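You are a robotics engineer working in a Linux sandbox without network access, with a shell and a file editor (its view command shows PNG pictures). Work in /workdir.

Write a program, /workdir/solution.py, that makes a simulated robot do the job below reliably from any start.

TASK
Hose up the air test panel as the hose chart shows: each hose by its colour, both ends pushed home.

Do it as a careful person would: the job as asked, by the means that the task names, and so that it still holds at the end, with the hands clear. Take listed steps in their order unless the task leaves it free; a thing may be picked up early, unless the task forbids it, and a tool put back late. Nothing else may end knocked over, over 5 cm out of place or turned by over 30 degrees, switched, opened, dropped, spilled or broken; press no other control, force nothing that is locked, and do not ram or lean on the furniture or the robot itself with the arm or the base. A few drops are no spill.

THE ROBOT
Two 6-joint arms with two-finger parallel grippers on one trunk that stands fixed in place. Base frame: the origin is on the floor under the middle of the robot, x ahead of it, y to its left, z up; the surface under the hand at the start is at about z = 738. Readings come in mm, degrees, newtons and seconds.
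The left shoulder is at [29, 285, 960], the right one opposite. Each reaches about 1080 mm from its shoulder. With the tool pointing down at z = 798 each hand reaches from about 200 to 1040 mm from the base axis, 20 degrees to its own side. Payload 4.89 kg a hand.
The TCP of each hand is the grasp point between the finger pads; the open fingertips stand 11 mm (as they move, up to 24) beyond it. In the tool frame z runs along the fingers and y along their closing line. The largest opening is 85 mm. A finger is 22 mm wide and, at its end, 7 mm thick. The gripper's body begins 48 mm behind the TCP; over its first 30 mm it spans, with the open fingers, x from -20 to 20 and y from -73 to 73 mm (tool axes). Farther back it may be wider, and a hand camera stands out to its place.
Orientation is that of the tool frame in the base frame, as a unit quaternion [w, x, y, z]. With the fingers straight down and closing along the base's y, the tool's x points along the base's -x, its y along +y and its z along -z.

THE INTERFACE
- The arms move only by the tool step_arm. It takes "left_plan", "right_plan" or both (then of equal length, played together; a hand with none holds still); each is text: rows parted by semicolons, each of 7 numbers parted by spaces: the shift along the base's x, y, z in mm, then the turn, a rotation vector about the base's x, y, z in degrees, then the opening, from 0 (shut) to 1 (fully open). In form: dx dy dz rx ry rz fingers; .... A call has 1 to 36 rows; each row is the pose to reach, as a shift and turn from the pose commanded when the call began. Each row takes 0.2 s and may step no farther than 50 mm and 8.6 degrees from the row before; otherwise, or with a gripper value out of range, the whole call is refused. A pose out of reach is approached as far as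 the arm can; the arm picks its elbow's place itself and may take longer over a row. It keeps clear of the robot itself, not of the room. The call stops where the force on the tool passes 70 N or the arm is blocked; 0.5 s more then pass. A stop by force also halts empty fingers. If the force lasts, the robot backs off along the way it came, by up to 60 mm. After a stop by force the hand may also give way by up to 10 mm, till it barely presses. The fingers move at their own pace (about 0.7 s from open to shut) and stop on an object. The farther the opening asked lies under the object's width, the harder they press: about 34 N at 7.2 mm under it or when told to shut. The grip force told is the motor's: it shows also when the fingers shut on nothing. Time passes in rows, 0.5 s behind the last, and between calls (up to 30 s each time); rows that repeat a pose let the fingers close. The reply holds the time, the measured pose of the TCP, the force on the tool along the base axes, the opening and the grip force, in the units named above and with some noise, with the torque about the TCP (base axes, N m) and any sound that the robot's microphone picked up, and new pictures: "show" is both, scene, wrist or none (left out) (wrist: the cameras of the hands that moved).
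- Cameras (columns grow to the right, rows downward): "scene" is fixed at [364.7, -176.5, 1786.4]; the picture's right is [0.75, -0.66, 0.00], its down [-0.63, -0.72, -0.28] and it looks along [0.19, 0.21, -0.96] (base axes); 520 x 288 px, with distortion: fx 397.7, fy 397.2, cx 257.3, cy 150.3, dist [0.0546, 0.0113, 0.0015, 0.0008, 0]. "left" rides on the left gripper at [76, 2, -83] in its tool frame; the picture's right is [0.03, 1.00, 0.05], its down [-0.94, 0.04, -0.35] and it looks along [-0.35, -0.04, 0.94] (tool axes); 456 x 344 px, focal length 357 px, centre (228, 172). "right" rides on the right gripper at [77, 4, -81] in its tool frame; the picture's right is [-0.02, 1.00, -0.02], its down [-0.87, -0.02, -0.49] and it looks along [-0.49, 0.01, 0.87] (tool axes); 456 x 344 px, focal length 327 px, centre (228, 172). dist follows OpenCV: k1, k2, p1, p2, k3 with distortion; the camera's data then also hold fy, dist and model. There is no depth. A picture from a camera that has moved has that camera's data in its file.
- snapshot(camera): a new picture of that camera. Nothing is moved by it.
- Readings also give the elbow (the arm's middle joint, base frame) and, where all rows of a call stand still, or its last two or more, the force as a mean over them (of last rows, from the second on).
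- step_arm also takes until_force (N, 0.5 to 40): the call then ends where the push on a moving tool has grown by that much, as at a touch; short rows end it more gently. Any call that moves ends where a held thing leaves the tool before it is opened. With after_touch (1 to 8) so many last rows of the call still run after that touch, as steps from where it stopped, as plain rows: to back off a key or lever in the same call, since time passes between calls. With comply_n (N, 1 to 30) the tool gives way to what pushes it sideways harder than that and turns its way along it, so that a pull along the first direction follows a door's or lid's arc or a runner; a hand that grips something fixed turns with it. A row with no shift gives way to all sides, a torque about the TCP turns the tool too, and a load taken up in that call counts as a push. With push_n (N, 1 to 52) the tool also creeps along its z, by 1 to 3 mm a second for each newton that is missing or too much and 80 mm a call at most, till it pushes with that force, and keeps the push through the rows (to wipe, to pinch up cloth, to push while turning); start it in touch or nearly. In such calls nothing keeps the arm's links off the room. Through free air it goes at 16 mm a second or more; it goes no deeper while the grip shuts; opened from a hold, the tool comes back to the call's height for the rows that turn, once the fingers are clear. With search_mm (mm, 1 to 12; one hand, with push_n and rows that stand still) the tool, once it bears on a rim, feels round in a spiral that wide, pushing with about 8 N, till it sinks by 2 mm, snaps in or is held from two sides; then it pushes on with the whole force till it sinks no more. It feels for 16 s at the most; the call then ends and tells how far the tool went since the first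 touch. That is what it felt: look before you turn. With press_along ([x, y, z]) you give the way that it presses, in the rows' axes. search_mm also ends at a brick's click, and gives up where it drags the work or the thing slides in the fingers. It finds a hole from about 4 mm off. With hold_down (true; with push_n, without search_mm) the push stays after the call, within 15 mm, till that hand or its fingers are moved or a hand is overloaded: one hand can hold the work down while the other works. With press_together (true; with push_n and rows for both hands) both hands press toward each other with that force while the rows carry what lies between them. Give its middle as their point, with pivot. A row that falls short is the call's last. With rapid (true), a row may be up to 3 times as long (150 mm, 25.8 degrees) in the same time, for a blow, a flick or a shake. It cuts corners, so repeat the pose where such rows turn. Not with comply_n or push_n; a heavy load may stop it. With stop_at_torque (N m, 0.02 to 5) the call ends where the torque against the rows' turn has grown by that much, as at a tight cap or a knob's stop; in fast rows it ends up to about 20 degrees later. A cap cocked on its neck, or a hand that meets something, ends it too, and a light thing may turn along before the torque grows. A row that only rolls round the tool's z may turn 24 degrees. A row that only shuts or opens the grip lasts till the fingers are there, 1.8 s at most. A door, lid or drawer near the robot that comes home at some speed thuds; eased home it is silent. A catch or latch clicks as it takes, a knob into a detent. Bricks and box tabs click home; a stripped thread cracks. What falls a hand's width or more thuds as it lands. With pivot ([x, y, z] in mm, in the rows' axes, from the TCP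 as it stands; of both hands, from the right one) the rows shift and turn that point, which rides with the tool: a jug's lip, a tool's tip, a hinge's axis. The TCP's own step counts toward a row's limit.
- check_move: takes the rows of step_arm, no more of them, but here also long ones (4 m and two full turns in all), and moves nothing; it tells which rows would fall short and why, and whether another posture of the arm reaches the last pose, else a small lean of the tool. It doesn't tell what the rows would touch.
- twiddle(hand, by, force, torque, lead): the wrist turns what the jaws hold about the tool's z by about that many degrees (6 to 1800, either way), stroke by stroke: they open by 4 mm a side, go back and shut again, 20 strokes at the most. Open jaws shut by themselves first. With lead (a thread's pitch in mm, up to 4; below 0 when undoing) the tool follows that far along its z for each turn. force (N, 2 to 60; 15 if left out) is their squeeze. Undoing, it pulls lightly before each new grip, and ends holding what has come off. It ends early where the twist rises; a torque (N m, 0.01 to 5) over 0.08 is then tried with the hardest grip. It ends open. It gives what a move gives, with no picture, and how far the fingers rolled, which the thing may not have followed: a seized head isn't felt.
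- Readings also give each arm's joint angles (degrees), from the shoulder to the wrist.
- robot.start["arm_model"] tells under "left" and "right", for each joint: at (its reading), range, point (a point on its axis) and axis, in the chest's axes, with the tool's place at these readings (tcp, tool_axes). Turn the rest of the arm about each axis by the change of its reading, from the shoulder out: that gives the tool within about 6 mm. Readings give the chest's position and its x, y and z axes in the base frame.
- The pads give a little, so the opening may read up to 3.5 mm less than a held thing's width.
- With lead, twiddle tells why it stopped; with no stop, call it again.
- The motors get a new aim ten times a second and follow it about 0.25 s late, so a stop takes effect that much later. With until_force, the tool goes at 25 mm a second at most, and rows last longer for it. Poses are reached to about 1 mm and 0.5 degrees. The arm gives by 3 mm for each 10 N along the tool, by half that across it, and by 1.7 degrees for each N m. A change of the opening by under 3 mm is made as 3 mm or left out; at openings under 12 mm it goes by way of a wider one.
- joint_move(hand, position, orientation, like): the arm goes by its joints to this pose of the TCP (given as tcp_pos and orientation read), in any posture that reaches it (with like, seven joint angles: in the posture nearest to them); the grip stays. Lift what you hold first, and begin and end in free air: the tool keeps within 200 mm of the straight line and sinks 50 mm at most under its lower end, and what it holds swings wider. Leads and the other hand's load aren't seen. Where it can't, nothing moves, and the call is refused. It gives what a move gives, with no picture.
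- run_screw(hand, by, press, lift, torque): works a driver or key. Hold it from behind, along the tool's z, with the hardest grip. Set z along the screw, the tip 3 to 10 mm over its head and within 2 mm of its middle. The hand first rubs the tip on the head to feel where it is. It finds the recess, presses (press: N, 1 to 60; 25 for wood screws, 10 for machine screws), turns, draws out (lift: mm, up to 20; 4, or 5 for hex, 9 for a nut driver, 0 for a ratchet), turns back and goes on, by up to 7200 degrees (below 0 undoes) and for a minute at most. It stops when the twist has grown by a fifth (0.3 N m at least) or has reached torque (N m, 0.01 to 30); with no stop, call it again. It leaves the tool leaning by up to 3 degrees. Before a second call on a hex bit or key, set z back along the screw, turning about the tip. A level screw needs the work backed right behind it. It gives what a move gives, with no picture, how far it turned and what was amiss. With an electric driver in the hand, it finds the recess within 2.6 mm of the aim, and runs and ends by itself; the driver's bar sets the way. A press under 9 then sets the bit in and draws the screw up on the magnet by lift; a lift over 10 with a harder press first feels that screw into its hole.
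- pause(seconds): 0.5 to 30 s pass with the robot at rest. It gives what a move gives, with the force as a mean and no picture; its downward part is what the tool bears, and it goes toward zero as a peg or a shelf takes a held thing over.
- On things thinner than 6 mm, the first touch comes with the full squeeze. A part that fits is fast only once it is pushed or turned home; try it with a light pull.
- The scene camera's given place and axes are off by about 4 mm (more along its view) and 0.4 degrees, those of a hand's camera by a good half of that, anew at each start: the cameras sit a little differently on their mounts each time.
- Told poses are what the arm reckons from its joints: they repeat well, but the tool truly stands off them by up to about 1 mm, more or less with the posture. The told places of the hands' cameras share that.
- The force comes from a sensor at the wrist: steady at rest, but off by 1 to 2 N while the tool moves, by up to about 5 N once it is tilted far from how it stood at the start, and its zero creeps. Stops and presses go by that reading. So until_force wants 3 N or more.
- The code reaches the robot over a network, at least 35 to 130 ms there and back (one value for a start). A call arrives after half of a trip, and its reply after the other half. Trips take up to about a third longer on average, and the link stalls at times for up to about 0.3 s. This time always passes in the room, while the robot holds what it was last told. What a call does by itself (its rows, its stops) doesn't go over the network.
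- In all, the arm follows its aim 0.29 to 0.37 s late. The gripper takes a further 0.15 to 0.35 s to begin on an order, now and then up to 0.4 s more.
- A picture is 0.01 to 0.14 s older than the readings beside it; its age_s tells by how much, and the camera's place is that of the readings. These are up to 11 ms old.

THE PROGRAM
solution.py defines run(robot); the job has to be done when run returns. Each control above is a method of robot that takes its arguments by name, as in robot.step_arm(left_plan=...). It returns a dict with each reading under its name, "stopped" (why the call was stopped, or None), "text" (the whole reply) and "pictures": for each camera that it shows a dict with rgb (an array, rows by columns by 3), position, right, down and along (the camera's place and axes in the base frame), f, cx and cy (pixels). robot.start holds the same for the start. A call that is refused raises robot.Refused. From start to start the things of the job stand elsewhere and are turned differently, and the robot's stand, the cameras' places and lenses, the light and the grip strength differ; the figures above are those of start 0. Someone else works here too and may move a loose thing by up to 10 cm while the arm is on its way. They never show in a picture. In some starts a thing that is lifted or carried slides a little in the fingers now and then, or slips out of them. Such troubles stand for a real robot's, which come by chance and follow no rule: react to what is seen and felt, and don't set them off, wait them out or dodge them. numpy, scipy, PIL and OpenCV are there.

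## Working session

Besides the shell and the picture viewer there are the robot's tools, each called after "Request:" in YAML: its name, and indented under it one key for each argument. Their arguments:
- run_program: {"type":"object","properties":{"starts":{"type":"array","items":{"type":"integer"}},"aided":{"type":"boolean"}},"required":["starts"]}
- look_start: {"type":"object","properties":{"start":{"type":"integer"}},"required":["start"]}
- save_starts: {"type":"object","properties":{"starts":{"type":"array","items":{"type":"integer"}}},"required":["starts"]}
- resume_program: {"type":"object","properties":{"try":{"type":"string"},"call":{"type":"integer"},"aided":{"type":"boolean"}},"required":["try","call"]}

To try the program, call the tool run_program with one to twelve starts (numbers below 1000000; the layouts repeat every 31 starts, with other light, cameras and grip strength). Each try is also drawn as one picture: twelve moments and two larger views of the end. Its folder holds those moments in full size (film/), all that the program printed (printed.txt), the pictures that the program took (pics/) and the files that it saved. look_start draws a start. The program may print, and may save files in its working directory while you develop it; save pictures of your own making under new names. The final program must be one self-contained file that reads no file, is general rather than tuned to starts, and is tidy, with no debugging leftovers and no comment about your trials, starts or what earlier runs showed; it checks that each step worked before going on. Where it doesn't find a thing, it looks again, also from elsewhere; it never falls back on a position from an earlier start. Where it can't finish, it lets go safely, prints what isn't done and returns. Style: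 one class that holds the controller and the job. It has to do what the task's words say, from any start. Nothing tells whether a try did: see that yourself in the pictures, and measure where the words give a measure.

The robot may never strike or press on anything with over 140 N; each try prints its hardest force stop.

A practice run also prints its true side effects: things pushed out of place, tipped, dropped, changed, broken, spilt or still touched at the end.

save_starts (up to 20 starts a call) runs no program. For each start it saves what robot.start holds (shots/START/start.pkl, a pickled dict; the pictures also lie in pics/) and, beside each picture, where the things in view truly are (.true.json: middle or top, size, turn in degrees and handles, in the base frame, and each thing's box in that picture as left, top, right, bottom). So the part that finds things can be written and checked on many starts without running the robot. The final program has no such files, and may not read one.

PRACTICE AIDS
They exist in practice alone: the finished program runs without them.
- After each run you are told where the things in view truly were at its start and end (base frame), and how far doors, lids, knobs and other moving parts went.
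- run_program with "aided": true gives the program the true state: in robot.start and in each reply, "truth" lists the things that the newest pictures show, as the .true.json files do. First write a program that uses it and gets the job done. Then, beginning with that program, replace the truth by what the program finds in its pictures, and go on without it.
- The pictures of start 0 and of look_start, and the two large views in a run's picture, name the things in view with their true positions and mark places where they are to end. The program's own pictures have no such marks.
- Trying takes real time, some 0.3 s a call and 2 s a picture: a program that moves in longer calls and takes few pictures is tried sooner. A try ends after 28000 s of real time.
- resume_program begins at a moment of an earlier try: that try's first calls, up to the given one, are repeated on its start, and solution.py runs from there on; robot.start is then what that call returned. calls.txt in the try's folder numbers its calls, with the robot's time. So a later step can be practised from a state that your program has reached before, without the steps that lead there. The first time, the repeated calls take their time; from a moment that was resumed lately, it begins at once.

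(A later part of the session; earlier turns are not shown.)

```bash
cd /workdir && cat src/d_colour.py src/e_chart.py src/f_bench.py src/g_plug.py
```

```text
# ---------------------------------------------------------------------------- seeing hoses and chart

HUES = {"red": (-25, 18), "yellow": (33, 68), "green": (100, 170), "blue": (190, 245)}
COLOURS = (*HUES, "black")


def balanced(rgb, valid):
    """The picture with its prevailing grey made neutral."""
    pixels = rgb[valid]
    tint = np.ptp(pixels, axis=1) / (pixels.max(axis=1) + 1)
    grey = np.median(pixels[tint <= max(0.3, np.percentile(tint, 20))], axis=0) + 1
    return (rgb * (grey.mean() / grey)).astype(np.float32)


def colour_masks(rgb, ground):
    """For each hose colour, where a balanced picture shows it; ground is the background's brightness."""
    hue, saturation, value = cv2.split(cv2.cvtColor(rgb, cv2.COLOR_RGB2HSV))
    vivid = (saturation > 0.4) & (saturation * value > 0.12 * ground)
    masks = {colour: vivid & ((hue - low) % 360 < high - low) for colour, (low, high) in HUES.items()}
    masks["black"] = (value < 0.5 * ground) & (saturation * value < 0.1 * ground)
    return masks



def colour_strength(rgb, colour):
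    """How strongly each pixel shows a colour; it falls most steeply at a hose's edge."""
    red, green, blue = cv2.split(20 * np.sqrt(rgb + 5))
    return {"red": red - green, "yellow": np.minimum(red, green) - blue, "green": green - np.maximum(red, blue),
            "blue": blue - (red + green) / 2, "black": -40 * np.log(rgb.max(axis=2) + 10)}[colour]


def chart_colours(view, middle, across):
    """The colour of the chart's line under each port, or None; the ports run along across."""
    rgb = cv2.GaussianBlur(view.rgb, (0, 0), 0.8)
    paper = cv2.morphologyEx(cv2.GaussianBlur(rgb, (0, 0), 1.0), cv2.MORPH_CLOSE, np.ones((21, 21)))
    masks = colour_masks(rgb / (paper + 1), 1.0)
    labels = np.select([masks[colour] for colour in COLOURS], np.arange(len(COLOURS)) + 1).astype(np.uint8)
    rightward = project(view, middle + across) - project(view, middle)
    count, votes = len(PORT_PATTERN), Counter()
    for angle in np.degrees(np.arctan2(rightward[1], rightward[0])) + np.arange(-20, 21):
        turn = cv2.getRotationMatrix2D(tuple(view.centre), angle, 1)
        for row in cv2.warpAffine(labels, turn, labels.shape[::-1], flags=cv2.INTER_NEAREST):
            cuts = np.flatnonzero(np.diff(row)) + 1
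            strokes = [((a + b) / 2, COLOURS[row[a] - 1]) for a, b in zip(cuts, cuts[1:]) if row[a] and 1 < b - a < 15]
            for first in range(len(strokes) - count + 1):
                places, colours = zip(*strokes[first:first + count])
                shares = (np.array(places) - places[0]) / (places[-1] - places[0])
                if set(Counter(colours).values()) == {2} and abs(shares - PORT_PATTERN / PORT_PATTERN[-1]).max() < 0.07:
                    votes[colours] += 1
    for colours, score in votes.most_common(1):
        if score >= max(5, 0.8 * sum(votes.values())):
            return colours
    return None


def disc(radius):
    return cv2.getStructuringElement(cv2.MORPH_ELLIPSE, (2 * radius + 1, 2 * radius + 1))


def distance_to(mask):
    return np.minimum(cv2.distanceTransform((~mask).astype(np.uint8), cv2.DIST_L2, 5), 1000)


def spots(mask):
    """The (s, d) of a bench map's marked pixels."""
    return np.argwhere(mask)[:, ::-1] + MAP_CORNER


def stitch(views, points):
    """One evenly lit picture of these points from the nearest views, and where any view saw them."""
    picture = np.full(points.shape, 128, np.float32)
    nearness = np.zeros(points.shape[:2])
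    for view in views:
        pixels = project(view, points)
        seen = sample(view.free, pixels) > 0.999
        if seen.any():
            rgb = balanced(sample(view.rgb, pixels), seen)
            near = seen / np.linalg.norm(points - view.origin, axis=-1)
            picture[near > nearness] = rgb[near > nearness] * 128 / np.median(rgb[seen])
            nearness = np.maximum(near, nearness)
    return picture, nearness > 0


def hose_masks(picture, seen):
    """Where each hose lies in a picture of the bench."""
    ground = cv2.medianBlur(picture.max(axis=2).clip(0, 255).astype(np.uint8), 61).astype(np.float32)
    picture = cv2.GaussianBlur(picture, (0, 0), 0.7)
    masks = colour_masks(picture, ground)
    for colour, mask in masks.items():
        strength = colour_strength(picture, colour) - colour_strength(cv2.merge([ground] * 3), colour)
        mask &= seen & (strength > 0.5 * cv2.dilate(strength * mask, disc(4)))
        mask = cv2.morphologyEx(mask.astype(np.uint8), cv2.MORPH_CLOSE, disc(2))
        _, pieces, stats, _ = cv2.connectedComponentsWithStats(mask)
        masks[colour] = (mask > 0) & (stats[pieces, cv2.CC_STAT_AREA] > 60)
    return masks


def turned(s, d, angle):
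    """Offsets on the bench as ahead and to the left, for a heading turned by angle from facing the panel."""
    cos, sin = direction(angle)[:2]
    return -s * sin - d * cos, -s * cos + d * sin


def heading(angle):
    """The (s, d) of a step along a heading."""
    return -direction(angle)[1::-1]


def turned_grid(angle, radius):
    return turned(*np.mgrid[-radius:radius + 1, -radius:radius + 1][::-1], angle)


def find_plugs(mask):
    """The plugs in a hose's mask: the (s, d) of each sleeve's front, and its heading."""
    angles, scores = np.arange(-180, 180, 6), []
    padded = np.pad(mask, 12).astype(np.float32)
    left, top, width, height = cv2.boundingRect(cv2.dilate(padded.astype(np.uint8), disc(4)))
    if not width:
        return []
    for angle in angles:
        x, y = turned_grid(angle, 44)
        zones = ((1.0, -23, -1, -1, 5.5), (0.3, -40, -23, -1, 2), (-0.6, 1.5, 7, -1, 7), (-0.6, -23, 3, 8.5, 12),
                 (-0.3, -40, -32, 6, 10))
        kernel = 0
        for weight, rear, front, inner, outer in zones:
            zone = (rear < x) & (x < front) & (inner < abs(y)) & (abs(y) < outer)
            kernel = kernel + weight * zone / zone.sum()
        scores.append(cv2.filter2D(padded[top:top + height, left:left + width], -1, kernel,
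                                   borderType=cv2.BORDER_CONSTANT))
    scores = ndimage.gaussian_filter(np.array(scores), 0.7, mode="wrap")
    d, s = np.mgrid[top:top + height, left:left + width] - 12
    fronts = np.stack([s, d], -1) + MAP_CORNER
    middles = fronts - np.array([BARREL / 2 * heading(angle) for angle in angles])[:, None, None]
    plugs = []
    while len(plugs) < 2 and scores.max() > 0.97:
        best = np.unravel_index(scores.argmax(), scores.shape)
        plugs.append(SimpleNamespace(spot=fronts[best[1:]], angle=angles[best[0]], score=scores[best]))
        scores[np.linalg.norm(middles - middles[best], axis=-1) < 13] = 0
    mark_ends(plugs, mask)
    return plugs


def mark_ends(plugs, mask):
    """Give each plug its side: 1 at the left end of the hose's U, -1 at the right end."""
    thick = distance_to(mask) < 3
    looped = (ndimage.binary_fill_holes(thick) & ~thick).sum() > 800
    for plug, mate in zip(plugs, plugs[::-1]):
        body = spots(mask).mean(axis=0) - plug.spot
        line = heading(plug.angle) if looped or mate is plug else mate.spot - plug.spot
        plug.side = 1 if line[0] * body[1] > line[1] * body[0] else -1


def find_holds(mask, clutter):
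    """Rows of (s, d, heading) where a hose runs fairly straight with room for a finger on each side."""
    holds = []
    ridge = cv2.GaussianBlur(mask.astype(np.float32), (0, 0), 2.0)
    for angle in range(-90, 90, 10):
        x, y = turned_grid(angle, 26)
        line, flanks = (abs(x) < 8) & (abs(y) < 1), (abs(x) < 13) & (abs(y) > 6.5) & (abs(y) < 17)
        along = cv2.filter2D(ridge, -1, line / line.sum())
        beside = cv2.filter2D(clutter.astype(np.float32), -1, flanks * 1.0)
        holds.append((along, beside))
    along, beside = np.moveaxis(np.array(holds), 1, 0)
    best = along.argmax(axis=0)
    good = mask & (along.max(axis=0) > np.maximum(0.5, 0.93 * cv2.dilate(along.max(axis=0), disc(2))))
    good &= (np.take_along_axis(beside, best[None], 0)[0] < 4) & (distance_to(distance_to(~mask) > 5.3) > 24)
    good &= distance_to(clutter & ~mask) > 13
    return np.c_[spots(good), 10 * best[good] - 90]


def lies_on(upper, lower):
    """Whether one hose's mask cuts through the other's."""
    def pieces_touching(mask, other):
        _, pieces = cv2.connectedComponents(mask.astype(np.uint8))
        return len(np.unique(pieces[mask & (distance_to(other) < 4)]))

    return pieces_touching(lower, upper) > max(1, pieces_touching(upper, lower))


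def sleeve_axes(yaw, rise):
    """Columns: toward the tip, to the left of it, and upward."""
    return Rotation.from_euler("ZY", [yaw, -rise], degrees=True).as_matrix()


def sleeve_outline(eye):
    """Points on a sleeve's outline as seen from eye, and the outline's tangents, in the sleeve's axes."""
    def spoke(angle):
        return np.stack([0 * angle, np.cos(angle), np.sin(angle)], -1)

    ahead, facing, away = np.array([1.0, 0, 0]), np.arctan2(eye[2], eye[1]), np.hypot(eye[1], eye[2])
    taper = (SLEEVE_RADIUS - NECK_RADIUS) / (SLEEVE - BARREL)
    points, tangents = [], []
    for slope, stations in ((0, np.arange(2 - BARREL, -1.5, 1.5)), (taper, np.arange(1 - SLEEVE, -BARREL, 1.0))):
        spread = np.arccos(np.clip((SLEEVE_RADIUS + slope * (eye[0] + BARREL)) / away, -1, 1))
        for side in (1, -1):
            outward = spoke(facing + side * spread)
            points += [x * ahead + (SLEEVE_RADIUS + slope * (x + BARREL)) * outward for x in stations]
            tangents += [ahead + slope * outward] * len(stations)
    rim = facing + np.linspace(-1.0, 1.0, 13)
    return np.vstack([points, SLEEVE_RADIUS * spoke(rim)]), np.vstack([tangents, spoke(rim + np.pi / 2)])


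def fit_plug(views, colour, front, yaw):
    """Fit a sleeve that lies on the bench to its outline in the views; None if it is not there."""
    images = [cv2.GaussianBlur(colour_strength(balanced(view.rgb, view.free > 0), colour), (0, 0), 0.8)
              for view in views]

    def placed(x, points):
        return front + x[:3] + (1 + x[5] / 100) * points @ sleeve_axes(yaw + x[3], x[4]).T

    def misses(x):
        return np.concatenate([((project(view, placed(x, points)) - pixels) * normals).sum(axis=1) / zoom
                               for view, points, pixels, normals, zoom in edges])

    x = np.zeros(6)
    for reach in (5.0, 4.0, 2.5, 1.5, 1.2):
        edges = []
        for view, image in zip(views, images):
            eye = (view.origin - front - x[:3]) @ sleeve_axes(yaw + x[3], x[4])
            zoom = view.f / ((front - view.origin) @ view.axes[:, 2])
            points, tangents = sleeve_outline(eye)
            pixels = project(view, placed(x, points))
            normals = unit(project(view, placed(x, points + 0.1 * tangents)) - pixels)[:, ::-1] * [1, -1]
            normals *= np.sign(((pixels - pixels.mean(axis=0)) * normals).sum(axis=1))[:, None]
            ticks = np.arange(-reach * zoom, reach * zoom, 0.125)
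            lines = pixels[:, None] + ticks[:, None] * normals[:, None]
            fall = sample(image, lines - normals[:, None]) - sample(image, lines + normals[:, None])
            fall = ndimage.gaussian_filter1d(fall, 4, axis=1) * (sample(view.free, lines) > 0.99)
            clear = fall.max(axis=1) > 4
            found = pixels + ticks[fall.argmax(axis=1), None] * normals
            edges.append((view, points[clear], found[clear], normals[clear], zoom))
        x = least_squares(lambda x: np.r_[misses(x) / 0.3, x / [10, 10, 2.5, 20, 8, 5]], x,
                          loss="cauchy", f_scale=reach).x
    if (abs(misses(x)) < 0.7).sum() < 0.6 * len(points) * len(views):
        return None
    return SimpleNamespace(front=front + x[:3], yaw=yaw + x[3], rise=x[4], size=1 + x[5] / 100)
```

```bash
cd /workdir && cat src/m_motion.py src/n_look.py
```

```text
# ---------------------------------------------------------------------------- the job

class HoseFitter:
    """Moves the two arms, and with them hoses up the panel."""

    def __init__(self, robot):
        self.robot = robot
        self.reply = robot.start
        self.aim = {hand: pose_of(robot.start, hand) for hand in HANDS}
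        self.opening = dict.fromkeys(HANDS, FULL_OPENING)
        self.mount = {hand: np.zeros(6) for hand in HANDS}
        self.eye = {}
        for hand in HANDS:
            view, (tcp, turn) = make_view(robot.start, hand), self.aim[hand]
            ahead = turn.inv().apply(view.axes[:, 2])
            self.eye[hand] = (turn.inv().apply(view.origin - tcp), np.degrees(np.arctan2(-ahead[0], ahead[2])))
        self.panel = None
        self.chart = None           # the colour that belongs in each port
        self.filled = set()         # the ports that hold their plug
        self.surveys = self.snaps = 0
        self.moves = Counter()      # how often each hose was to be laid out
        self.tries = Counter()      # how often each port was to get its plug

    # ------------------------------------------------------------------------ moving

    def play(self, targets, step=40.0, settle=1, show="none", **options):
        """Move each hand of targets in a straight line to its (place, turn)."""
        ways = {hand: np.r_[place - self.aim[hand][0], (turn * self.aim[hand][1].inv()).as_rotvec(degrees=True)]
                for hand, (place, turn) in targets.items()}
        count = max(int(max(np.linalg.norm(way[:3]) / step, np.linalg.norm(way[3:]) / 8.0)) + 1
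                    for way in ways.values())
        count = min(count, 36 - settle)
        shares = np.minimum(np.arange(1, count + settle + 1) / count, 1)
        plans = {hand + "_plan": ";".join(
            " ".join(f"{value:.3f}" for value in (*share * way, self.opening[hand] / FULL_OPENING))
            for share in shares) for hand, way in ways.items()}
        self.reply = self.robot.step_arm(show=show, **plans, **options)
        self.snaps += "snap" in self.reply["text"].partition("heard:")[2]
        reached = not self.reply["stopped"]
        for hand, target in targets.items():
            place, turn = pose_of(self.reply, hand)
            slack = 2.5 + 0.5 * np.linalg.norm(self.reply[hand + "_force"])
            if np.linalg.norm(place - target[0]) > slack or (turn * target[1].inv()).magnitude() > 0.1:
                reached = False
        for hand, target in targets.items():
            self.aim[hand] = target if reached else pose_of(self.reply, hand)
        return reached

    def move(self, hand, place=None, turn=None, **options):
        place = self.aim[hand][0] if place is None else np.asarray(place, float)
        return self.play({hand: (place, self.aim[hand][1] if turn is None else turn)}, **options)

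    def spare_reach(self, hand, place, turn):
        """How much farther the arm could stretch with its tool at this pose."""
        model = self.robot.start["arm_model"][hand]
        base, shoulder, _, elbow, wrist, knuckle, flange = np.array(model["point"])
        hinge, spindle = np.array(model["axis"])[[1, 5]]
        flange = knuckle + spindle * ((flange - knuckle) @ spindle)
        links = [np.linalg.norm(np.cross(b - a, hinge)) for a, b in ((shoulder, elbow), (elbow, wrist))]
        fingers = turn.apply(UP)
        point = (place - np.array(self.robot.start["chest position"]) - base
                 - np.linalg.norm(model["tcp"] - flange) * fingers)
        sideways = np.clip((flange - base) @ hinge / np.hypot(*point[:2]), -1, 1)
        hinge = direction(np.degrees(np.arctan2(point[1], point[0]) - np.arcsin(sideways)) + 90)
        point = point - np.linalg.norm(flange - knuckle) * unit(np.cross(fingers, hinge))
        return sum(links) - np.linalg.norm(np.cross(point, hinge))

    def rest_pose(self, hand):
        return np.array([430.0, SIDE[hand] * 520.0, 1080.0]), attitude(0, 0)

    def best_hand(self, poses):
        """The hand that reaches all these poses most easily, or None."""
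        spare = {hand: min(self.spare_reach(hand, *pose) for pose in poses) for hand in HANDS}
        hand = max(HANDS, key=spare.get)
        return hand if spare[hand] > 15 else None

    def make_room(self, hand):
        self.move(OTHER[hand], *self.rest_pose(OTHER[hand]))

    def set_fingers(self, hand, opening):
        """Open or shut the fingers; gives their width afterwards."""
        self.opening[hand] = opening
        self.move(hand, settle=4)
        return self.width(hand)

    def width(self, hand):
        return self.reply[hand + "_gripper_width"]

    def force(self, hand):
        return np.array(self.reply.get(hand + "_mean force", self.reply[hand + "_force"]), float)

    def rise(self, hand, by, **options):
        return self.move(hand, self.aim[hand][0] + by * UP, step=20, **options)

    def withdraw(self, hand):
        """Lift the open hand clear of the hoses; where one has caught on it, sink, step aside and try again."""
        for aside in (30, -60, 80, -100, 50):
            self.rise(hand, max(5, self.at(0, 0, 200)[2] - self.aim[hand][0][2]), until_force=7)
            if not self.reply["stopped"]:
                return
            dbg('  BLOCKED', self.reply[hand + '_force'])
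            place, turn = self.aim[hand]
            self.opening[hand] = WIDE_OPENING
            sunk = place - np.clip(place[2] - self.at(0, 0, 85)[2], 0, 70) * UP
            self.move(hand, sunk + turn.apply([0, aside, 0]), step=10, until_force=10)

    def touch_down(self, hand, place, turn):
        """Lower the fingers until they touch the bench about there; gives its height, or None."""
        self.move(hand, place + 80 * UP, turn)
        self.move(hand, place + 58 * UP, step=15, settle=2)
        if self.move(hand, place + 14 * UP, step=4.5, settle=2, until_force=8):
            self.move(hand, place - 7 * UP, step=1.7, until_force=5)
        touch = pose_of(self.reply, hand)[0][2]
        dbg('  touch', hand, round(touch - place[2], 1), bool(self.reply["stopped"]))
        if not self.reply["stopped"] or touch > place[2] + 4:
            self.rise(hand, 10)
            self.withdraw(hand)
            return None
        self.move(hand, np.r_[place[:2], touch + 0.8], turn)
        return touch - finger_drop(turn, self.opening[hand])

    def at(self, s, d, h):
        """The place in the base frame of a place in the panel's frame."""
        s, d, h = (np.asarray(value, float)[..., None] for value in (s, d, h))
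        return (self.panel.ports[0] + s * direction(self.panel.yaw - 90) - d * direction(self.panel.yaw)
                + (h - PORT_HEIGHT) * UP)

    # ------------------------------------------------------------------------ looking

    def viewpoint(self, hand, target, distance, slant, yaw):
        """The pose whose camera looks at target from that distance, slanted from straight down."""
        offset, lean = self.eye[hand]
        turn = attitude(yaw, slant - lean)
        return target - distance * direction(yaw, slant - 90) - turn.apply(offset), turn

    def look(self, targets):
        self.play(targets, settle=2, show="wrist")
        views = []
        for hand in targets:
            reply = self.reply
            if hand not in reply["pictures"]:
                reply = {**reply, "pictures": self.robot.snapshot(camera=hand)["pictures"]}
            views.append(remounted(make_view(reply, hand), self.mount[hand]))
        return views

    def find_panel(self):
        """Find the row of blue collars roughly, from high up."""
        z = NOMINAL_BENCH + PORT_HEIGHT
        for x, y, slant in ((850, 170, 47), (930, 210, 52), (760, 200, 42), (900, 150, 45)):
            views = self.look({hand: self.viewpoint(hand, np.array([x, SIDE[hand] * y, z]), 500, slant, 0)
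                               for hand in HANDS})
            row = match_port_row(np.vstack([blue_dots(view, z) for view in views]))
            if row is not None:
                origin, step = row
                self.panel = SimpleNamespace(
                    ports=np.r_[origin, z] + np.outer(PORT_PATTERN, np.r_[step, 0]),
                    yaw=np.degrees(np.arctan2(step[1], step[0])) + 90, spacing=PORT_PATTERN * np.linalg.norm(step))
                if self.measure_panel():
                    return True
        return False

    def measure_panel(self):
        """Look at the collars closely from many sides; fix the ports and the cameras' mounts by them."""
        views = []
        middle = self.panel.spacing[-1] / 2
        for hand in HANDS:
            self.make_room(hand)
            for out, distance, slant, swing in ((230, 210, 42, 25), (230, 210, 66, -25), (130, 200, 50, -40),
                                                (90, 210, 66, 25), (30, 220, 42, 0), (-50, 230, 66, -20),
                                                (-150, 240, 58, -25)):
                target = self.at(middle - SIDE[hand] * out, 0, PORT_HEIGHT + 20)
                pose = self.viewpoint(hand, target, distance, slant, self.panel.yaw + SIDE[hand] * swing)
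                if self.spare_reach(hand, *pose) > 15:
                    views += self.look({hand: pose})
        fit = self.panel
        for reach in (20, 8):
            sightings = []
            for view in views:
                found = {k: find_collar(view, port, direction(fit.yaw - 90), reach) for k, port in enumerate(fit.ports)}
                ports = [k for k in found if found[k] is not None]
                if ports:
                    sightings.append((view, ports, np.array([found[k] for k in ports])))
            if len({k for _, ports, _ in sightings for k in ports}) < (len(PORT_PATTERN) if reach < 10 else 5):
                return False
            fit = adjust_panel(sightings, fit.ports[0], fit.yaw, fit.spacing)
        if fit.error > 1.5:
            return False
        self.panel, self.mount = fit, fit.mount
        return True

    def read_chart(self):
        """Read the chart behind the panel until two looks agree."""
        readings = []
        for hand, shift, distance, slant in (("right", 30, 470, 68), ("left", -30, 470, 68), ("left", -110, 470, 62),
                                             ("right", 110, 470, 62), ("right", 0, 560, 66), ("left", 0, 560, 66),
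                                             ("left", 60, 400, 66), ("right", -60, 400, 66)):
            middle = self.at(self.panel.spacing[-1] / 2 + shift, -220, 210)
            self.make_room(hand)
            view, = self.look({hand: self.viewpoint(hand, middle, distance, slant, self.panel.yaw)})
            colours = chart_colours(view, middle, direction(self.panel.yaw - 90))
            if colours and colours in readings:
                self.chart = colours
                return True
            readings.append(colours)
        return False

    def map_bench(self, views):
        """Where each hose lies according to these views; plugs that sit in their ports are left out."""
        for view in views:
            for s in self.panel.spacing[list(self.filled)]:
                corners = box_corners([s - 9, s + 9], [-5, SLEEVE + 5], [PORT_HEIGHT - 8, PORT_HEIGHT + 8])
                cv2.fillConvexPoly(view.free, cv2.convexHull(project(view, self.at(*corners.T)).astype(np.int32)), 0)
        d, s = np.indices(MAP_SIZE[::-1]) + MAP_CORNER[::-1, None, None]
        picture, seen = stitch(views, self.at(s, d, 6))
        masks = hose_masks(picture, seen)
        dbg_map(picture, seen, masks)
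        return SimpleNamespace(masks=masks, clutter=np.any(list(masks.values()), axis=0))

    def survey(self):
        """Map the whole bench with both cameras, each time from slightly different places."""
        self.surveys += 1
        middle = self.panel.spacing[-1] / 2 + 30 * (self.surveys % 3 - 1)
        self.opening = dict.fromkeys(HANDS, FULL_OPENING)
        views = []
        for d, slant in ((320, 8), (150, 12), (-20, 24)):
            views += self.look({hand: self.viewpoint(hand, self.at(middle - SIDE[hand] * 195, d, 0), 430, slant,
                                                     self.panel.yaw) for hand in HANDS})
        self.filled -= {port for port in self.filled if self.seen_empty(views[-2:], port)}
        return self.map_bench(views)

    def seen_empty(self, views, port):
        """Whether the views show that a port lacks a sleeve of its colour."""
        d, s = np.mgrid[6:22, -3:4]
        shares = []
        for view in views:
            pixels = project(view, self.at(self.panel.spacing[port] + s, d, PORT_HEIGHT))
            if sample(view.free, pixels).min() > 0.99:
                rgb = balanced(view.rgb, view.free > 0)
                shares.append(colour_masks(sample(rgb, pixels), np.median(rgb[view.free > 0]))[self.chart[port]].mean())
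        if max(shares, default=1) < 0.9: dbg('  EMPTY?', port, shares)
        return max(shares, default=1) < 0.3

    def view_plug(self, hand, front, yaw):
        """Two close views of a plug, from behind its left and its right."""
        views = []
        for swing in (-32, 32):
            views += self.look({hand: self.viewpoint(hand, front + 25 * direction(yaw + swing), 225, 32, yaw + swing)})
        return views
```

```bash
cd /workdir && cat src/o_plug.py src/p_hose.py
```

```text
    # ------------------------------------------------------------------------ taking hold

    def hand_fits(self, place, turn, opening):
        """Whether the hand at this pose clears the panel, the plugs in its ports and the parts beside it."""
        along, out = np.arange(-45, self.panel.spacing[-1] + 45, 4), np.arange(0, MAP_SIZE[1], 4)
        sleeves = np.add.outer(self.panel.spacing[list(self.filled)], [-SLEEVE_RADIUS, SLEEVE_RADIUS]).ravel()
        edges = [box_corners(along, [d], [h]) for d, h in PANEL_PROFILE]
        edges += [box_corners([s], out, [h]) for s, h in PARTS_PROFILE]
        edges.append(box_corners(sleeves, np.arange(0, SLEEVE, 4), [PORT_HEIGHT - 4, PORT_HEIGHT + 4]))
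        return not within_hand(turn.inv().apply(self.at(*np.vstack(edges).T) - place), opening).any()

    def has_room(self, bench, colour, plug):
        """Whether the fingers find bare bench on both sides of a plug."""
        for other, mask in bench.masks.items():
            inner, outer = (12.5, 19) if other == colour else (0, 20 if other in self.loose_hoses() else 14)
            ahead, aside = turned(*(spots(mask) - plug.spot).T, plug.angle)
            if ((-28 < ahead) & (ahead < -1) & (inner <= abs(aside)) & (abs(aside) < outer)).sum() > 12:
                return False
        return True

    def grasp_pose(self, front, yaw, rise, pitch):
        """The pose with the fingertips on the bench on both sides of a sleeve, leaning against it by pitch."""
        turn = attitude(yaw, pitch + rise)
        middle = front - (BARREL + 1 - FINGER_WIDTH / 2 / np.cos(np.radians(pitch))) * direction(yaw, rise)
        fingers, z = turn.apply(UP), self.at(0, 0, finger_drop(turn, PLUG_OPENING))[2]
        return middle + fingers * (z - middle[2]) / fingers[2], turn

    def plan_grasp(self, bench, colour, plug, goals):
        """The hand, and its least lean, to take a plug to these places; None where that cannot be done."""
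        if abs(plug.angle) > 120 or not self.has_room(bench, colour, plug):
            return None
        for pitch in PITCHES:
            place, turn = self.grasp_pose(self.at(*plug.spot, SLEEVE_RADIUS), self.panel.yaw + plug.angle, 0, pitch)
            poses = [(place, turn), (place + max(h for _, _, h in goals) * UP, turn)]
            hand = self.best_hand(poses + [self.holding_pose(*goal, pitch) for goal in goals])
            if hand and self.hand_fits(place, turn, PLUG_OPENING):
                return hand, pitch
        return None

    def holding_pose(self, s, d, h, pitch):
        """About the pose of a hand that holds a plug there, pointing at the panel."""
        return self.at(s, d + 20, h + 20), attitude(self.panel.yaw, pitch)

    def pick_plug(self, colour, seen, hand, pitch):
        """Take hold of a plug that the survey showed; gives how it sits in the hand, or None."""
        front, yaw = self.at(*seen.spot, SLEEVE_RADIUS), self.panel.yaw + seen.angle
        self.make_room(hand)
        self.opening[hand] = PLUG_OPENING
        plug = fit_plug(self.view_plug(hand, front, yaw), colour, front, yaw)
        dbg('  plug', colour, hand, pitch, seen.spot, seen.angle, seen.side, plug and np.r_[plug.front - front, plug.yaw - self.panel.yaw, plug.rise, plug.size])
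        dbg_truth(self, hand, colour, False)
        if plug is None:
            return None
        bench = self.touch_down(hand, *self.grasp_pose(plug.front, plug.yaw, plug.rise, pitch))
        if bench is None:
            return None
        width = self.set_fingers(hand, 0)
        if abs(width - 2 * SLEEVE_RADIUS * plug.size) > 2.5:
            dbg('  bad width', width)
            return self.let_go(hand)
        resting = bench + width / 2 + BARREL * max(direction(0, plug.rise)[2], 0)
        dbg('  width', width, 'z vision-rest', round(plug.front[2] - resting, 1), self.reply[hand + '_grasp_force'])
        if plug.front[2] < resting + 2.5:
            plug.front[2] = resting
        place, turn = pose_of(self.reply, hand)
        grip = Grip(hand, colour, width, turn.inv().apply(plug.front - place) * [1, 0, 1], seen.side, pitch, plug.size)
        dbg_hand(self, grip)
        return grip

    def choose_hold(self, bench, colour):
        """A free stretch of a hose's tube not far behind a plug, and the place of that plug; or None."""
        mask, anchor = bench.masks[colour], self.anchor_of(colour)
        holds, heads = find_holds(mask, bench.clutter), [plug.spot for plug in find_plugs(mask)]
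        if anchor:
            holds = holds[(abs(holds[:, 0] - anchor.s) > 30) | (holds[:, 1] > 130)]
            heads = heads or [np.array([anchor.s + 70 * anchor.side, 10])]
        if not len(holds):
            return None
        options, lead = [], 65 + 25 * (self.moves[colour] // 2 % 3)
        for head in heads or [spots(mask)[distance_to(~mask)[mask].argmax()]]:
            for hold in holds:
                ahead, aside = turned(*(head - hold[:2]), hold[2])
                options.append((abs(abs(ahead) - lead) + 2 * abs(aside), hold, head))
        for _, (s, d, angle), head in sorted(options, key=lambda option: option[0]):
            if self.hand_fits(*self.tube_pose(s, d, angle), HOSE_OPENING):
                return np.array([s, d]), head
        return None

    def tube_pose(self, s, d, angle):
        return self.at(s, d, finger_length(HOSE_OPENING)), attitude(self.panel.yaw + angle, 0)

    def pick_tube(self, bench, colour):
        """Take hold of a hose by its tube, where its plugs cannot be taken; gives the grip, or None."""
        choice = self.choose_hold(bench, colour)
        dbg('  tube', colour, choice)
        hand = choice and self.best_hand([(self.at(*choice[0], h), attitude(0, 0)) for h in (20, CARRY_HEIGHT)])
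        if not hand:
            return None
        spot, head = choice
        self.make_room(hand)
        seen = self.map_bench(self.look({hand: self.viewpoint(hand, self.at(*spot, 0), 250, 0, self.panel.yaw)}))
        holds = find_holds(seen.masks[colour], seen.clutter)
        gaps = np.linalg.norm(holds[:, :2] - spot, axis=1)
        if not len(gaps) or gaps.min() > 30:
            dbg('  hose not there')
            return None
        spot, angle = holds[gaps.argmin(), :2], holds[gaps.argmin(), 2]
        self.opening[hand] = HOSE_OPENING
        if self.touch_down(hand, *self.tube_pose(*spot, angle)) is None:
            return None
        width = self.set_fingers(hand, 0)
        dbg('  held', hand, spot, angle, width)
        if not 2 < width < 8:
            dbg('  bad tube', width)
            return self.let_go(hand)
        forward = (head - spot) @ heading(angle) > 0
        body_left = turned(*(spots(bench.masks[colour]).mean(axis=0) - spot), angle)[1] > 0
        return Grip(hand, colour, width, (finger_length(width) - SLEEVE_RADIUS) * UP, -1 if body_left == forward else 1,
                    yaw=0 if forward else np.copysign(180, angle), lead=min(np.linalg.norm(head - spot), 130))

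    # ------------------------------------------------------------------------ carrying

    def holds_on(self, grip):
        return self.width(grip.hand) > max(1.5, grip.width - 2.5)

    def carry(self, grip, way, angle=0, **options):
        """Lift what is held and bring it through these places, heading along angle; False if that fails."""
        hand, turn = grip.hand, attitude(self.panel.yaw + np.clip(angle + grip.yaw, -120, 120), grip.pitch)
        places = [self.at(*place) + self.panel.offset[hand] - turn.apply(grip.front) for place in way]
        if self.holds_on(grip):
            self.rise(hand, max(0, places[0][2] - self.aim[hand][0][2]), **options)
        for place, (_, _, h) in zip(places, way):
            if not self.reply["stopped"] and self.holds_on(grip):
                self.move(hand, place, turn, step=20, settle=3 if h == CARRY_HEIGHT else 0, **options)
        dbg_lost(self, grip)
        return not self.reply["stopped"] and self.holds_on(grip)

    def put_aside(self, bench, grip):
        """Lay the held hose out on clear bench, so that its plugs can be taken."""
        anchor = self.anchor_of(grip.colour)
        if anchor:
            s, d, angle = np.multiply(MATE_PLACE, [anchor.side, 1, anchor.side])
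            spot = [anchor.s + s, d] - grip.lead * heading(angle)
            there = self.carry(grip, [(*spot, 13 if grip.lead else 55)], angle, until_force=7)
        else:
            s, d = self.parking_place(bench, grip)
            landing = (s + (25 + grip.lead / 2) * grip.side, d + grip.lead / 2)
            there = self.carry(grip, [(*landing, CARRY_HEIGHT), (*landing, LANDING_HEIGHT), (s, d + grip.lead, 40)])
        if there:
            place, turn = self.aim[grip.hand]
            self.move(grip.hand, np.r_[place[:2], self.at(0, 0, finger_drop(turn, 0) + 1.5)[2]], step=4, until_force=6)
        self.let_go(grip.hand, WIDE_OPENING if there else PLUG_OPENING + 3)

    def let_go(self, hand, opening=PLUG_OPENING + 3):
        self.set_fingers(hand, opening)
        self.withdraw(hand)

    # ------------------------------------------------------------------------ making way

    def ports_of(self, colour):
        return [port for port, wanted in enumerate(self.chart) if wanted == colour]

    def anchor_of(self, colour):
        """The s of a port that holds this hose and the side of its other port (1 is right); None if it is loose."""
        for port, side in zip(self.ports_of(colour), (1, -1)):
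            if port in self.filled:
                return SimpleNamespace(s=self.panel.spacing[port], side=side)
        return None

    def loose_hoses(self):
        return [colour for colour in COLOURS if not self.anchor_of(colour)]

    def lying_on(self, bench, colour):
        return [other for other in self.loose_hoses()
                if other != colour and lies_on(bench.masks[other], bench.masks[colour])]

    def in_the_way(self, bench, colour):
        """The loose hoses that lie on this one or in front of its ports."""
        left, right = self.panel.spacing[self.ports_of(colour)]
        found = self.lying_on(bench, colour)
        for other in self.loose_hoses():
            s, d = spots(bench.masks[other]).T
            if other != colour and ((left - 40 < s) & (s < max(right + 30, left + 200)) & (d < FITTED_DEPTH)).sum() > 60:
                found.append(other)
        return [other for other in dict.fromkeys(found) if self.moves[other] < 6]

    def parking_place(self, bench, grip):
        """The clearest (s, d) in the hand's reach for the held end of a hose, near the hose's ports."""
        room = distance_to(bench.clutter & ~bench.masks[grip.colour])
        wanted = self.panel.spacing[self.ports_of(grip.colour)].mean()
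        options = []
        for middle in range(10, int(self.panel.spacing[-1]) - 30, 10):
            for d in (PARKING_ROW - 20, PARKING_ROW, PARKING_ROW + 20):
                s, (column, row) = middle - 45 * grip.side, (np.array([middle, d]) - MAP_CORNER).astype(int)
                crowd = np.maximum(25 - room[row - 15:row + 170, column - 55:column + 55], 0).mean()
                spare = self.spare_reach(grip.hand, self.at(s, d, 30), attitude(self.panel.yaw, grip.pitch))
                options.append((600 * crowd + 1000 * max(0, 40 - spare) + abs(middle - wanted) + abs(d - PARKING_ROW), s, d))
        dbg('  place', np.array(min(options)))
        return min(options)[1:]

    def park(self, bench, wanted):
        """Lay out the uppermost of the wanted hoses, or one that lies on them."""
        heap = list(wanted)
        for colour in heap:
            heap += [other for other in self.lying_on(bench, colour) if other not in heap]
        colour = min(heap, key=lambda colour: 2.5 * bool(self.lying_on(bench, colour)) + self.moves[colour])
        plugs = find_plugs(bench.masks[colour]) if colour in self.loose_hoses() and self.moves[colour] % 3 < 2 else []
        dbg(' park', wanted, heap, colour)
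        for plug in sorted(plugs, key=lambda plug: abs(plug.angle))[::-1 if self.moves[colour] % 3 else 1]:
            plan = self.plan_grasp(bench, colour, plug, [(plug.spot[0], PARKING_ROW, CARRY_HEIGHT)])
            if plan:
                grip = self.pick_plug(colour, plug, *plan)
                break
        else:
            grip = self.pick_tube(bench, colour)
        self.moves[colour] += 1
        if grip:
            self.put_aside(bench, grip)
```

```bash
cd /workdir && cat src/q_push.py src/r_job.py; cat dev/build.sh dev/run_dev.py dev/hooks.py; cat dev/t11.py; ls dev runs
```

```text
    # ------------------------------------------------------------------------ plugging in

    def feed(self, grip, port, aim, **options):
        """Bring the held sleeve's front to aim, a shift and a turn from its seat in the port's axes.

        Gives the shift that was reached, and the force and the torque on the sleeve's front.
        """
        hand, axes = grip.hand, sleeve_axes(self.panel.yaw, 0)
        seat = self.at(self.panel.spacing[port], COLLAR_DEPTH, PORT_HEIGHT) + self.panel.offset[hand]
        turn = Rotation.from_rotvec(axes @ aim[3:], degrees=True) * attitude(self.panel.yaw, grip.pitch + NOSE_UP)
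        self.move(hand, seat + axes @ aim[:3] - turn.apply(grip.front), turn, **options)
        place, turn = pose_of(self.reply, hand)
        lever, force = turn.apply(grip.front), self.force(hand)
        torque = self.reply[hand + "_torque"] - np.cross(lever / 1000, force)
        return (place + lever - seat) @ axes, np.r_[force @ axes, torque @ axes]

    def press(self, grip, port, start):
        """Push the held plug on from start in small steps, giving way to side forces and torques.

        Tells whether it is "home", "stuck" on the way, or "outside" against the port's rim.
        """
        aim, snaps, push, result = np.r_[start, 0.0, 0.0, 0.0], self.snaps, 0, None
        shift, unloaded = self.feed(grip, port, aim, step=6, settle=3)
        while result is None:
            aim[0] += 2.5 if push < 45 else 1.5
            before, (shift, load) = shift, self.feed(grip, port, aim, step=1.5, settle=2)
            load -= unloaded
            push, snapped = -load[0], self.snaps > snaps
            dbg('    ', aim[:3], shift, load[:3], load[3:], snapped, self.width(grip.hand), aim[4:])
            if snapped and push > 22 and shift[0] - before[0] < 0.6:
                result = "home"
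            elif not snapped and push > 24 and shift[0] < 2 - STEM * grip.size:
                result = "outside"
            elif push > HARDEST_PUSH or shift[0] > 8 or aim[0] > 30 or self.reply["stopped"]:
                result = "home" if snapped else "stuck"
            elif shift[0] > 1 - STEM * grip.size:
                aim += np.clip(GIVE * (load - np.clip(load, -UNSURE, UNSURE)), -1, 1)
        self.feed(grip, port, np.r_[shift - [0.5, 0, 0], aim[3:] + [0, NOSE_UP, 0]], step=3)
        return result

    def regrip(self, grip, port, back):
        """Take a plug that is stuck in its port anew, with the fingers' edge that far behind the sleeve's front."""
        pitch = next((pitch for pitch in PITCHES if self.spare_reach(
            grip.hand, *self.holding_pose(self.panel.spacing[port], 0, PORT_HEIGHT, pitch)) > 15), grip.pitch)
        edge = np.array([-FINGER_WIDTH / 2, 0, finger_length(0) - 7])
        grip = grip._replace(pitch=pitch, front=edge + back * held_axis(pitch + NOSE_UP))
        self.set_fingers(grip.hand, PLUG_OPENING - 2)
        self.feed(grip, port, np.r_[-CATCH, np.zeros(5)], step=6)
        return grip._replace(width=self.set_fingers(grip.hand, 0))

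    def push_home(self, grip, port):
        """Push the held plug into the port; gives None once it is home, else the grip with the plug drawn out again.

        A plug that meets the rim may have tipped between the fingers, so it is offered again as if it had.
        """
        for tilt, aside in ((0, 0), (6, 0), (12, 0), (-5, 0), (3, 2.5), (3, -2.5), (18, 0)):
            tipped = grip._replace(pitch=grip.pitch - tilt,
                                   front=grip.front + GRIP_SETBACK * (held_axis(grip.pitch - tilt) - held_axis(grip.pitch)))
            start = np.array([-STEM * grip.size - 5, aside, 0])
            result = self.press(tipped, port, start)
            dbg('  pressed', tilt, aside, result)
            if result == "stuck":
                # Fingers on the sleeve's taper do not slip, and leave the plug free to line itself up.
                behind = self.regrip(grip, port, grip.size * (BARREL + SLEEVE) / 2)
                if behind.width > 2 * HOSE_RADIUS + 1:
                    result = self.press(behind, port, [-CATCH - 1, 0, 0])
                dbg('  again', behind.width, result)
                if result != "home":
                    grip = tipped = self.regrip(grip, port, 3)
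            if result == "home":
                return None
            self.feed(tipped, port, np.r_[start, 0, 0, 0], step=3)
            if result == "stuck":
                break
        return grip

    def plug_in(self, bench, grip, port):
        """Bring the held plug to its port and push it home; a hanging mate is set down to the right of it."""
        s = self.panel.spacing[port]
        if self.anchor_of(grip.colour):
            way = ((s, 50, 75),)
        else:
            way = ((s + 95, 55, CARRY_HEIGHT), (s + 95, 55, LANDING_HEIGHT), (s + 50, 55, 110), (s, 40, 75))
        held = grip
        if self.carry(grip, [*way, (s, 30, PORT_HEIGHT)]):
            dbg_hand(self, grip)
            held = self.push_home(grip, port)
        dbg('  plugged', port, not held, self.force(grip.hand))
        if held:
            self.put_aside(bench, held)
        else:
            self.filled.add(port)
            self.let_go(grip.hand)

    # ------------------------------------------------------------------------ the whole job

    def advance(self, bench, port):
        """Do the next thing toward getting this port its plug."""
        colour, s = self.chart[port], self.panel.spacing[port]
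        dbg('round', colour, port, 'call', len(self.robot.log) - 1, 't', self.reply['clock'])
        dbg_limit(self)
        blocking, loose = self.in_the_way(bench, colour), colour in self.loose_hoses()
        goals = [(s, -18, PORT_HEIGHT), (s + 95, 55, CARRY_HEIGHT) if loose else (s, 50, 75)]
        for plug in [] if blocking else find_plugs(bench.masks[colour]):
            plan = (plug.side == 1 or not loose) and self.plan_grasp(bench, colour, plug, goals)
            if plan:
                self.tries[port] += 1
                if self.tries[port] % 3 == 0:
                    break
                grip = self.pick_plug(colour, plug, *plan)
                return grip and self.plug_in(bench, grip, port)
        return self.park(bench, blocking or [colour])

    def hose_up(self):
        """Fit the hoses from left to right, until a look shows each port with its plug."""
        order = [port for colour in dict.fromkeys(self.chart) for port in self.ports_of(colour)]
        rounds = Counter()
        while True:
            bench = self.survey()
            port = next((port for port in order if port not in self.filled and rounds[port] < 16), None)
            if port is None:
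                return
            rounds[port] += 1
            self.advance(bench, port)

    def work(self):
        if not self.find_panel():
            print("Not done: the panel's ports were not found.")
        elif not self.read_chart():
            print("Not done: the hose chart could not be read.")
        else:
            dbg_panel(self)
            self.hose_up()
        self.play({hand: self.rest_pose(hand) for hand in HANDS})
#!/bin/bash
cd /workdir; cat src/*.py dev/hooks.py $1 > solution.py; python3 -c "import ast;ast.parse(open('/workdir/solution.py').read())"
def run(robot):
    r=Rec(robot); J=HoseFitter(r)
    try: J.work()
    except Exception: dbg(traceback.format_exc()); print('EXC')
    print('filled',sorted(J.filled),'calls',len(r.log)); r.save()


# ------------------------------------------------------------------ DEV HOOKS
import pickle, time as _time, traceback
np.set_printoptions(precision=2, suppress=True, linewidth=200)
_LOGF = []
def dbg(*a):
    if not _LOGF: _LOGF.append(open('dbg.txt', 'w'))
    print(*a, file=_LOGF[0], flush=True)
class Rec:
    def __init__(s, r): s.r = r; s.start = r.start; s.Refused = r.Refused; s.log = [r.start]
    def __getattr__(s, n):
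        def f(**k):
            o = getattr(s.r, n)(**k); o = dict(o); o['call'] = (n, k); s.log.append(o); return o
        return f
    def save(s):
        out = []
        for o in s.log:
            o = dict(o); o['pictures'] = {c: {**p, 'rgb': cv2.imencode('.png', p['rgb'])[1]} for c, p in o.get('pictures', {}).items()}; out.append(o)
        pickle.dump(out, open('log.pkl', 'wb'))
_N = [0]
def dbg_map(M, seen, ms):
    COL={'red':(0,0,255),'yellow':(0,255,255),'green':(0,200,0),'blue':(255,0,0),'black':(0,0,0)}
    a=M.clip(0,255)[:,:,::-1].astype('u1'); o=(a*0.3+150).astype('u1'); o[~seen]=(255,200,255)
    for c,m in ms.items(): o[m]=COL[c]
    cv2.imwrite('map%03d.jpg'%_N[0],np.hstack([a,o])); dbg(' map',_N[0]); _N[0]+=1
def dbg_panel(J):
    P=J.panel; dbg('panel',P.ports[0],round(P.yaw,2),P.offset['left'],round(P.error,2),J.chart); pickle.dump({**vars(P),'chart':J.chart},open('panel.pkl','wb'))
def to_panel(J,p):
    v=np.array(p)-J.panel.ports[0]; return np.array([v@direction(J.panel.yaw-90),-v@direction(J.panel.yaw),v[2]+45])
def dbg_truth(J, hand, colour, snap=True):
    if 'truth' not in J.robot.start: return
    o = J.robot.snapshot(camera=hand) if snap else J.reply
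    dbg('   truth', [(to_panel(J,t['centre']).round().astype(int).tolist(), round((t['yaw']+90-J.panel.yaw+180)%360-180), t['tilt']-90) for t in o.get('truth',[]) if t['name']==colour+' hose plug'], 'tcp', to_panel(J,J.aim[hand][0]).round())
def dbg_hand(J, g):
    if 'truth' not in J.robot.start: return True
    o = J.robot.snapshot(camera=g.hand); p, R = pose_of(J.reply, g.hand); o['grip'] = dict(g._asdict()); o['reply'] = {k: v for k, v in J.reply.items() if k not in ('pictures', 'truth')}
    ts = [t for t in o.get('truth', []) if t['name'] == g.colour + ' hose plug']
    if ts:
        t = min(ts, key=lambda t: np.linalg.norm(p - t['centre'])); fr = np.array(t['centre']) + 0.2 * t['size'][2] * direction(t['yaw'] + 90, t['tilt'] - 90)
        ax = R.apply(attitude(0, g.pitch).inv().apply([1, 0, 0]))
        dbg('   inhand err', R.inv().apply(fr - p) - g.front, 'tilt', round(t['tilt'] - 90 - np.degrees(np.arcsin(ax[2])), 1), 'front', g.front)
    return True
_R = Counter()
def dbg_limit(J):
    _R[len(J.filled)] += 1
    if 'truth' in J.robot.start and (J.reply['clock'] > LIMIT or _R[len(J.filled)] > 9): raise RuntimeError('limit')
LIMIT = 1300
def dbg_resume(robot, folder, filled=(), opening={}):
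    r=Rec(robot); P=pickle.load(open(f'/workdir/runs/{folder}/panel.pkl','rb')); L=pickle.load(open(f'/workdir/runs/{folder}/log.pkl','rb'))[0]
    for p in L['pictures'].values(): p['rgb']=cv2.imdecode(p['rgb'],1)
    r.start=L; J=HoseFitter(r); J.reply=robot.start; J.aim={h: pose_of(robot.start,h) for h in HANDS}
    J.chart=P.pop('chart'); J.panel=SimpleNamespace(**P); J.mount=J.panel.mount; J.filled=set(filled); J.opening.update(opening)
    return r,J
def dbg_lost(J, g):
    if J.reply["stopped"] or not J.holds_on(g): dbg('  LOST', J.width(g.hand), 'force' if 'force' in str(J.reply['stopped']) else '')
from t9 import *
from mont import mont
import time
ims=[];lab=[]
for a in sys.argv[1:]:
    run,k=a.split(':'); J,L,R=job(run); c,J.filled=R[int(k)]
    n=2 if run<'016' else 3
    keep=[]; S.dbg_map=lambda p,s,m:keep.append(p)
    B=J.map_bench(views(J,L,range(c-n+1,c+1))); im=keep[0].clip(0,255).astype('u1')[:,:,::-1].copy()
    P=lambda p:tuple(int(x) for x in np.array(p)-S.MAP_CORNER)
    t0=time.time()
    for col in S.COLOURS:
        if set(J.ports_of(col))<=J.filled: continue
        for p in S.find_plugs(B.masks[col]): cv2.circle(im,P(p.spot),4,(255,255,255) if J.plan_grasp(B,col,p,[(p.spot[0],50,75)]) else (255,0,255),-1 if p.side==1 else 1)
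        ch=J.choose_hold(B,col)
        if ch:
            h,head=ch; cv2.circle(im,P(h),6,(255,255,0),2); cv2.line(im,P(h),P(head),(255,255,255),1); print([J.plan_grasp(B,col,p,[(p.spot[0],50,75)]) for p in S.find_plugs(B.masks[col])] if J.anchor_of(col) else '',end='')
    ims.append(im[:int(__import__('os').environ.get('H',330))]); lab.append(a[4:]); print(round(time.time()-t0,1),end=' ')
mont(ims,2,'/workdir/dev/a.png',0.9,lab)
dev:
a.png
b.png
base.py
brief.sh
build.sh
c.png
crop.py
ed.py
ev.py
hooks.py
landing.py
maps.py
mont.py
pl.py
pushes.py
run_collect.py
run_dev.py
run_exp1.py
run_exp2.py
run_park.py
s0.png
scenes.png
t1.py
t10.py
t11.py
t12.py
t13.py
t14.py
t15.py
t2.py
t3.py
t4.py
t5.py
t6.py
t7.py
t7b.py
t8.py
t9.py
util.py
wr.png

runs:
002_start1
003_start0
004_start0
005_start0
006_start0
006_start1
006_start10
006_start11
006_start2
006_start3
006_start4
006_start5
006_start6
006_start7
006_start8
006_start9
007_start0
008_start0
009_start1
009_start11
009_start2
009_start4
009_start6
009_start9
010_start0
010_start1
010_start2
010_start9
011_start0
011_start1
011_start11
011_start2
011_start4
011_start6
011_start7
011_start9
012_start4
012_start7
013_start0
013_start1
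013_start11
013_start2
013_start3
013_start5
013_start6
013_start9
014_start0
015_start0
016_start10
016_start11
016_start4
016_start5
016_start6
016_start7
016_start8
016_start9
017_start6
018_start6
```

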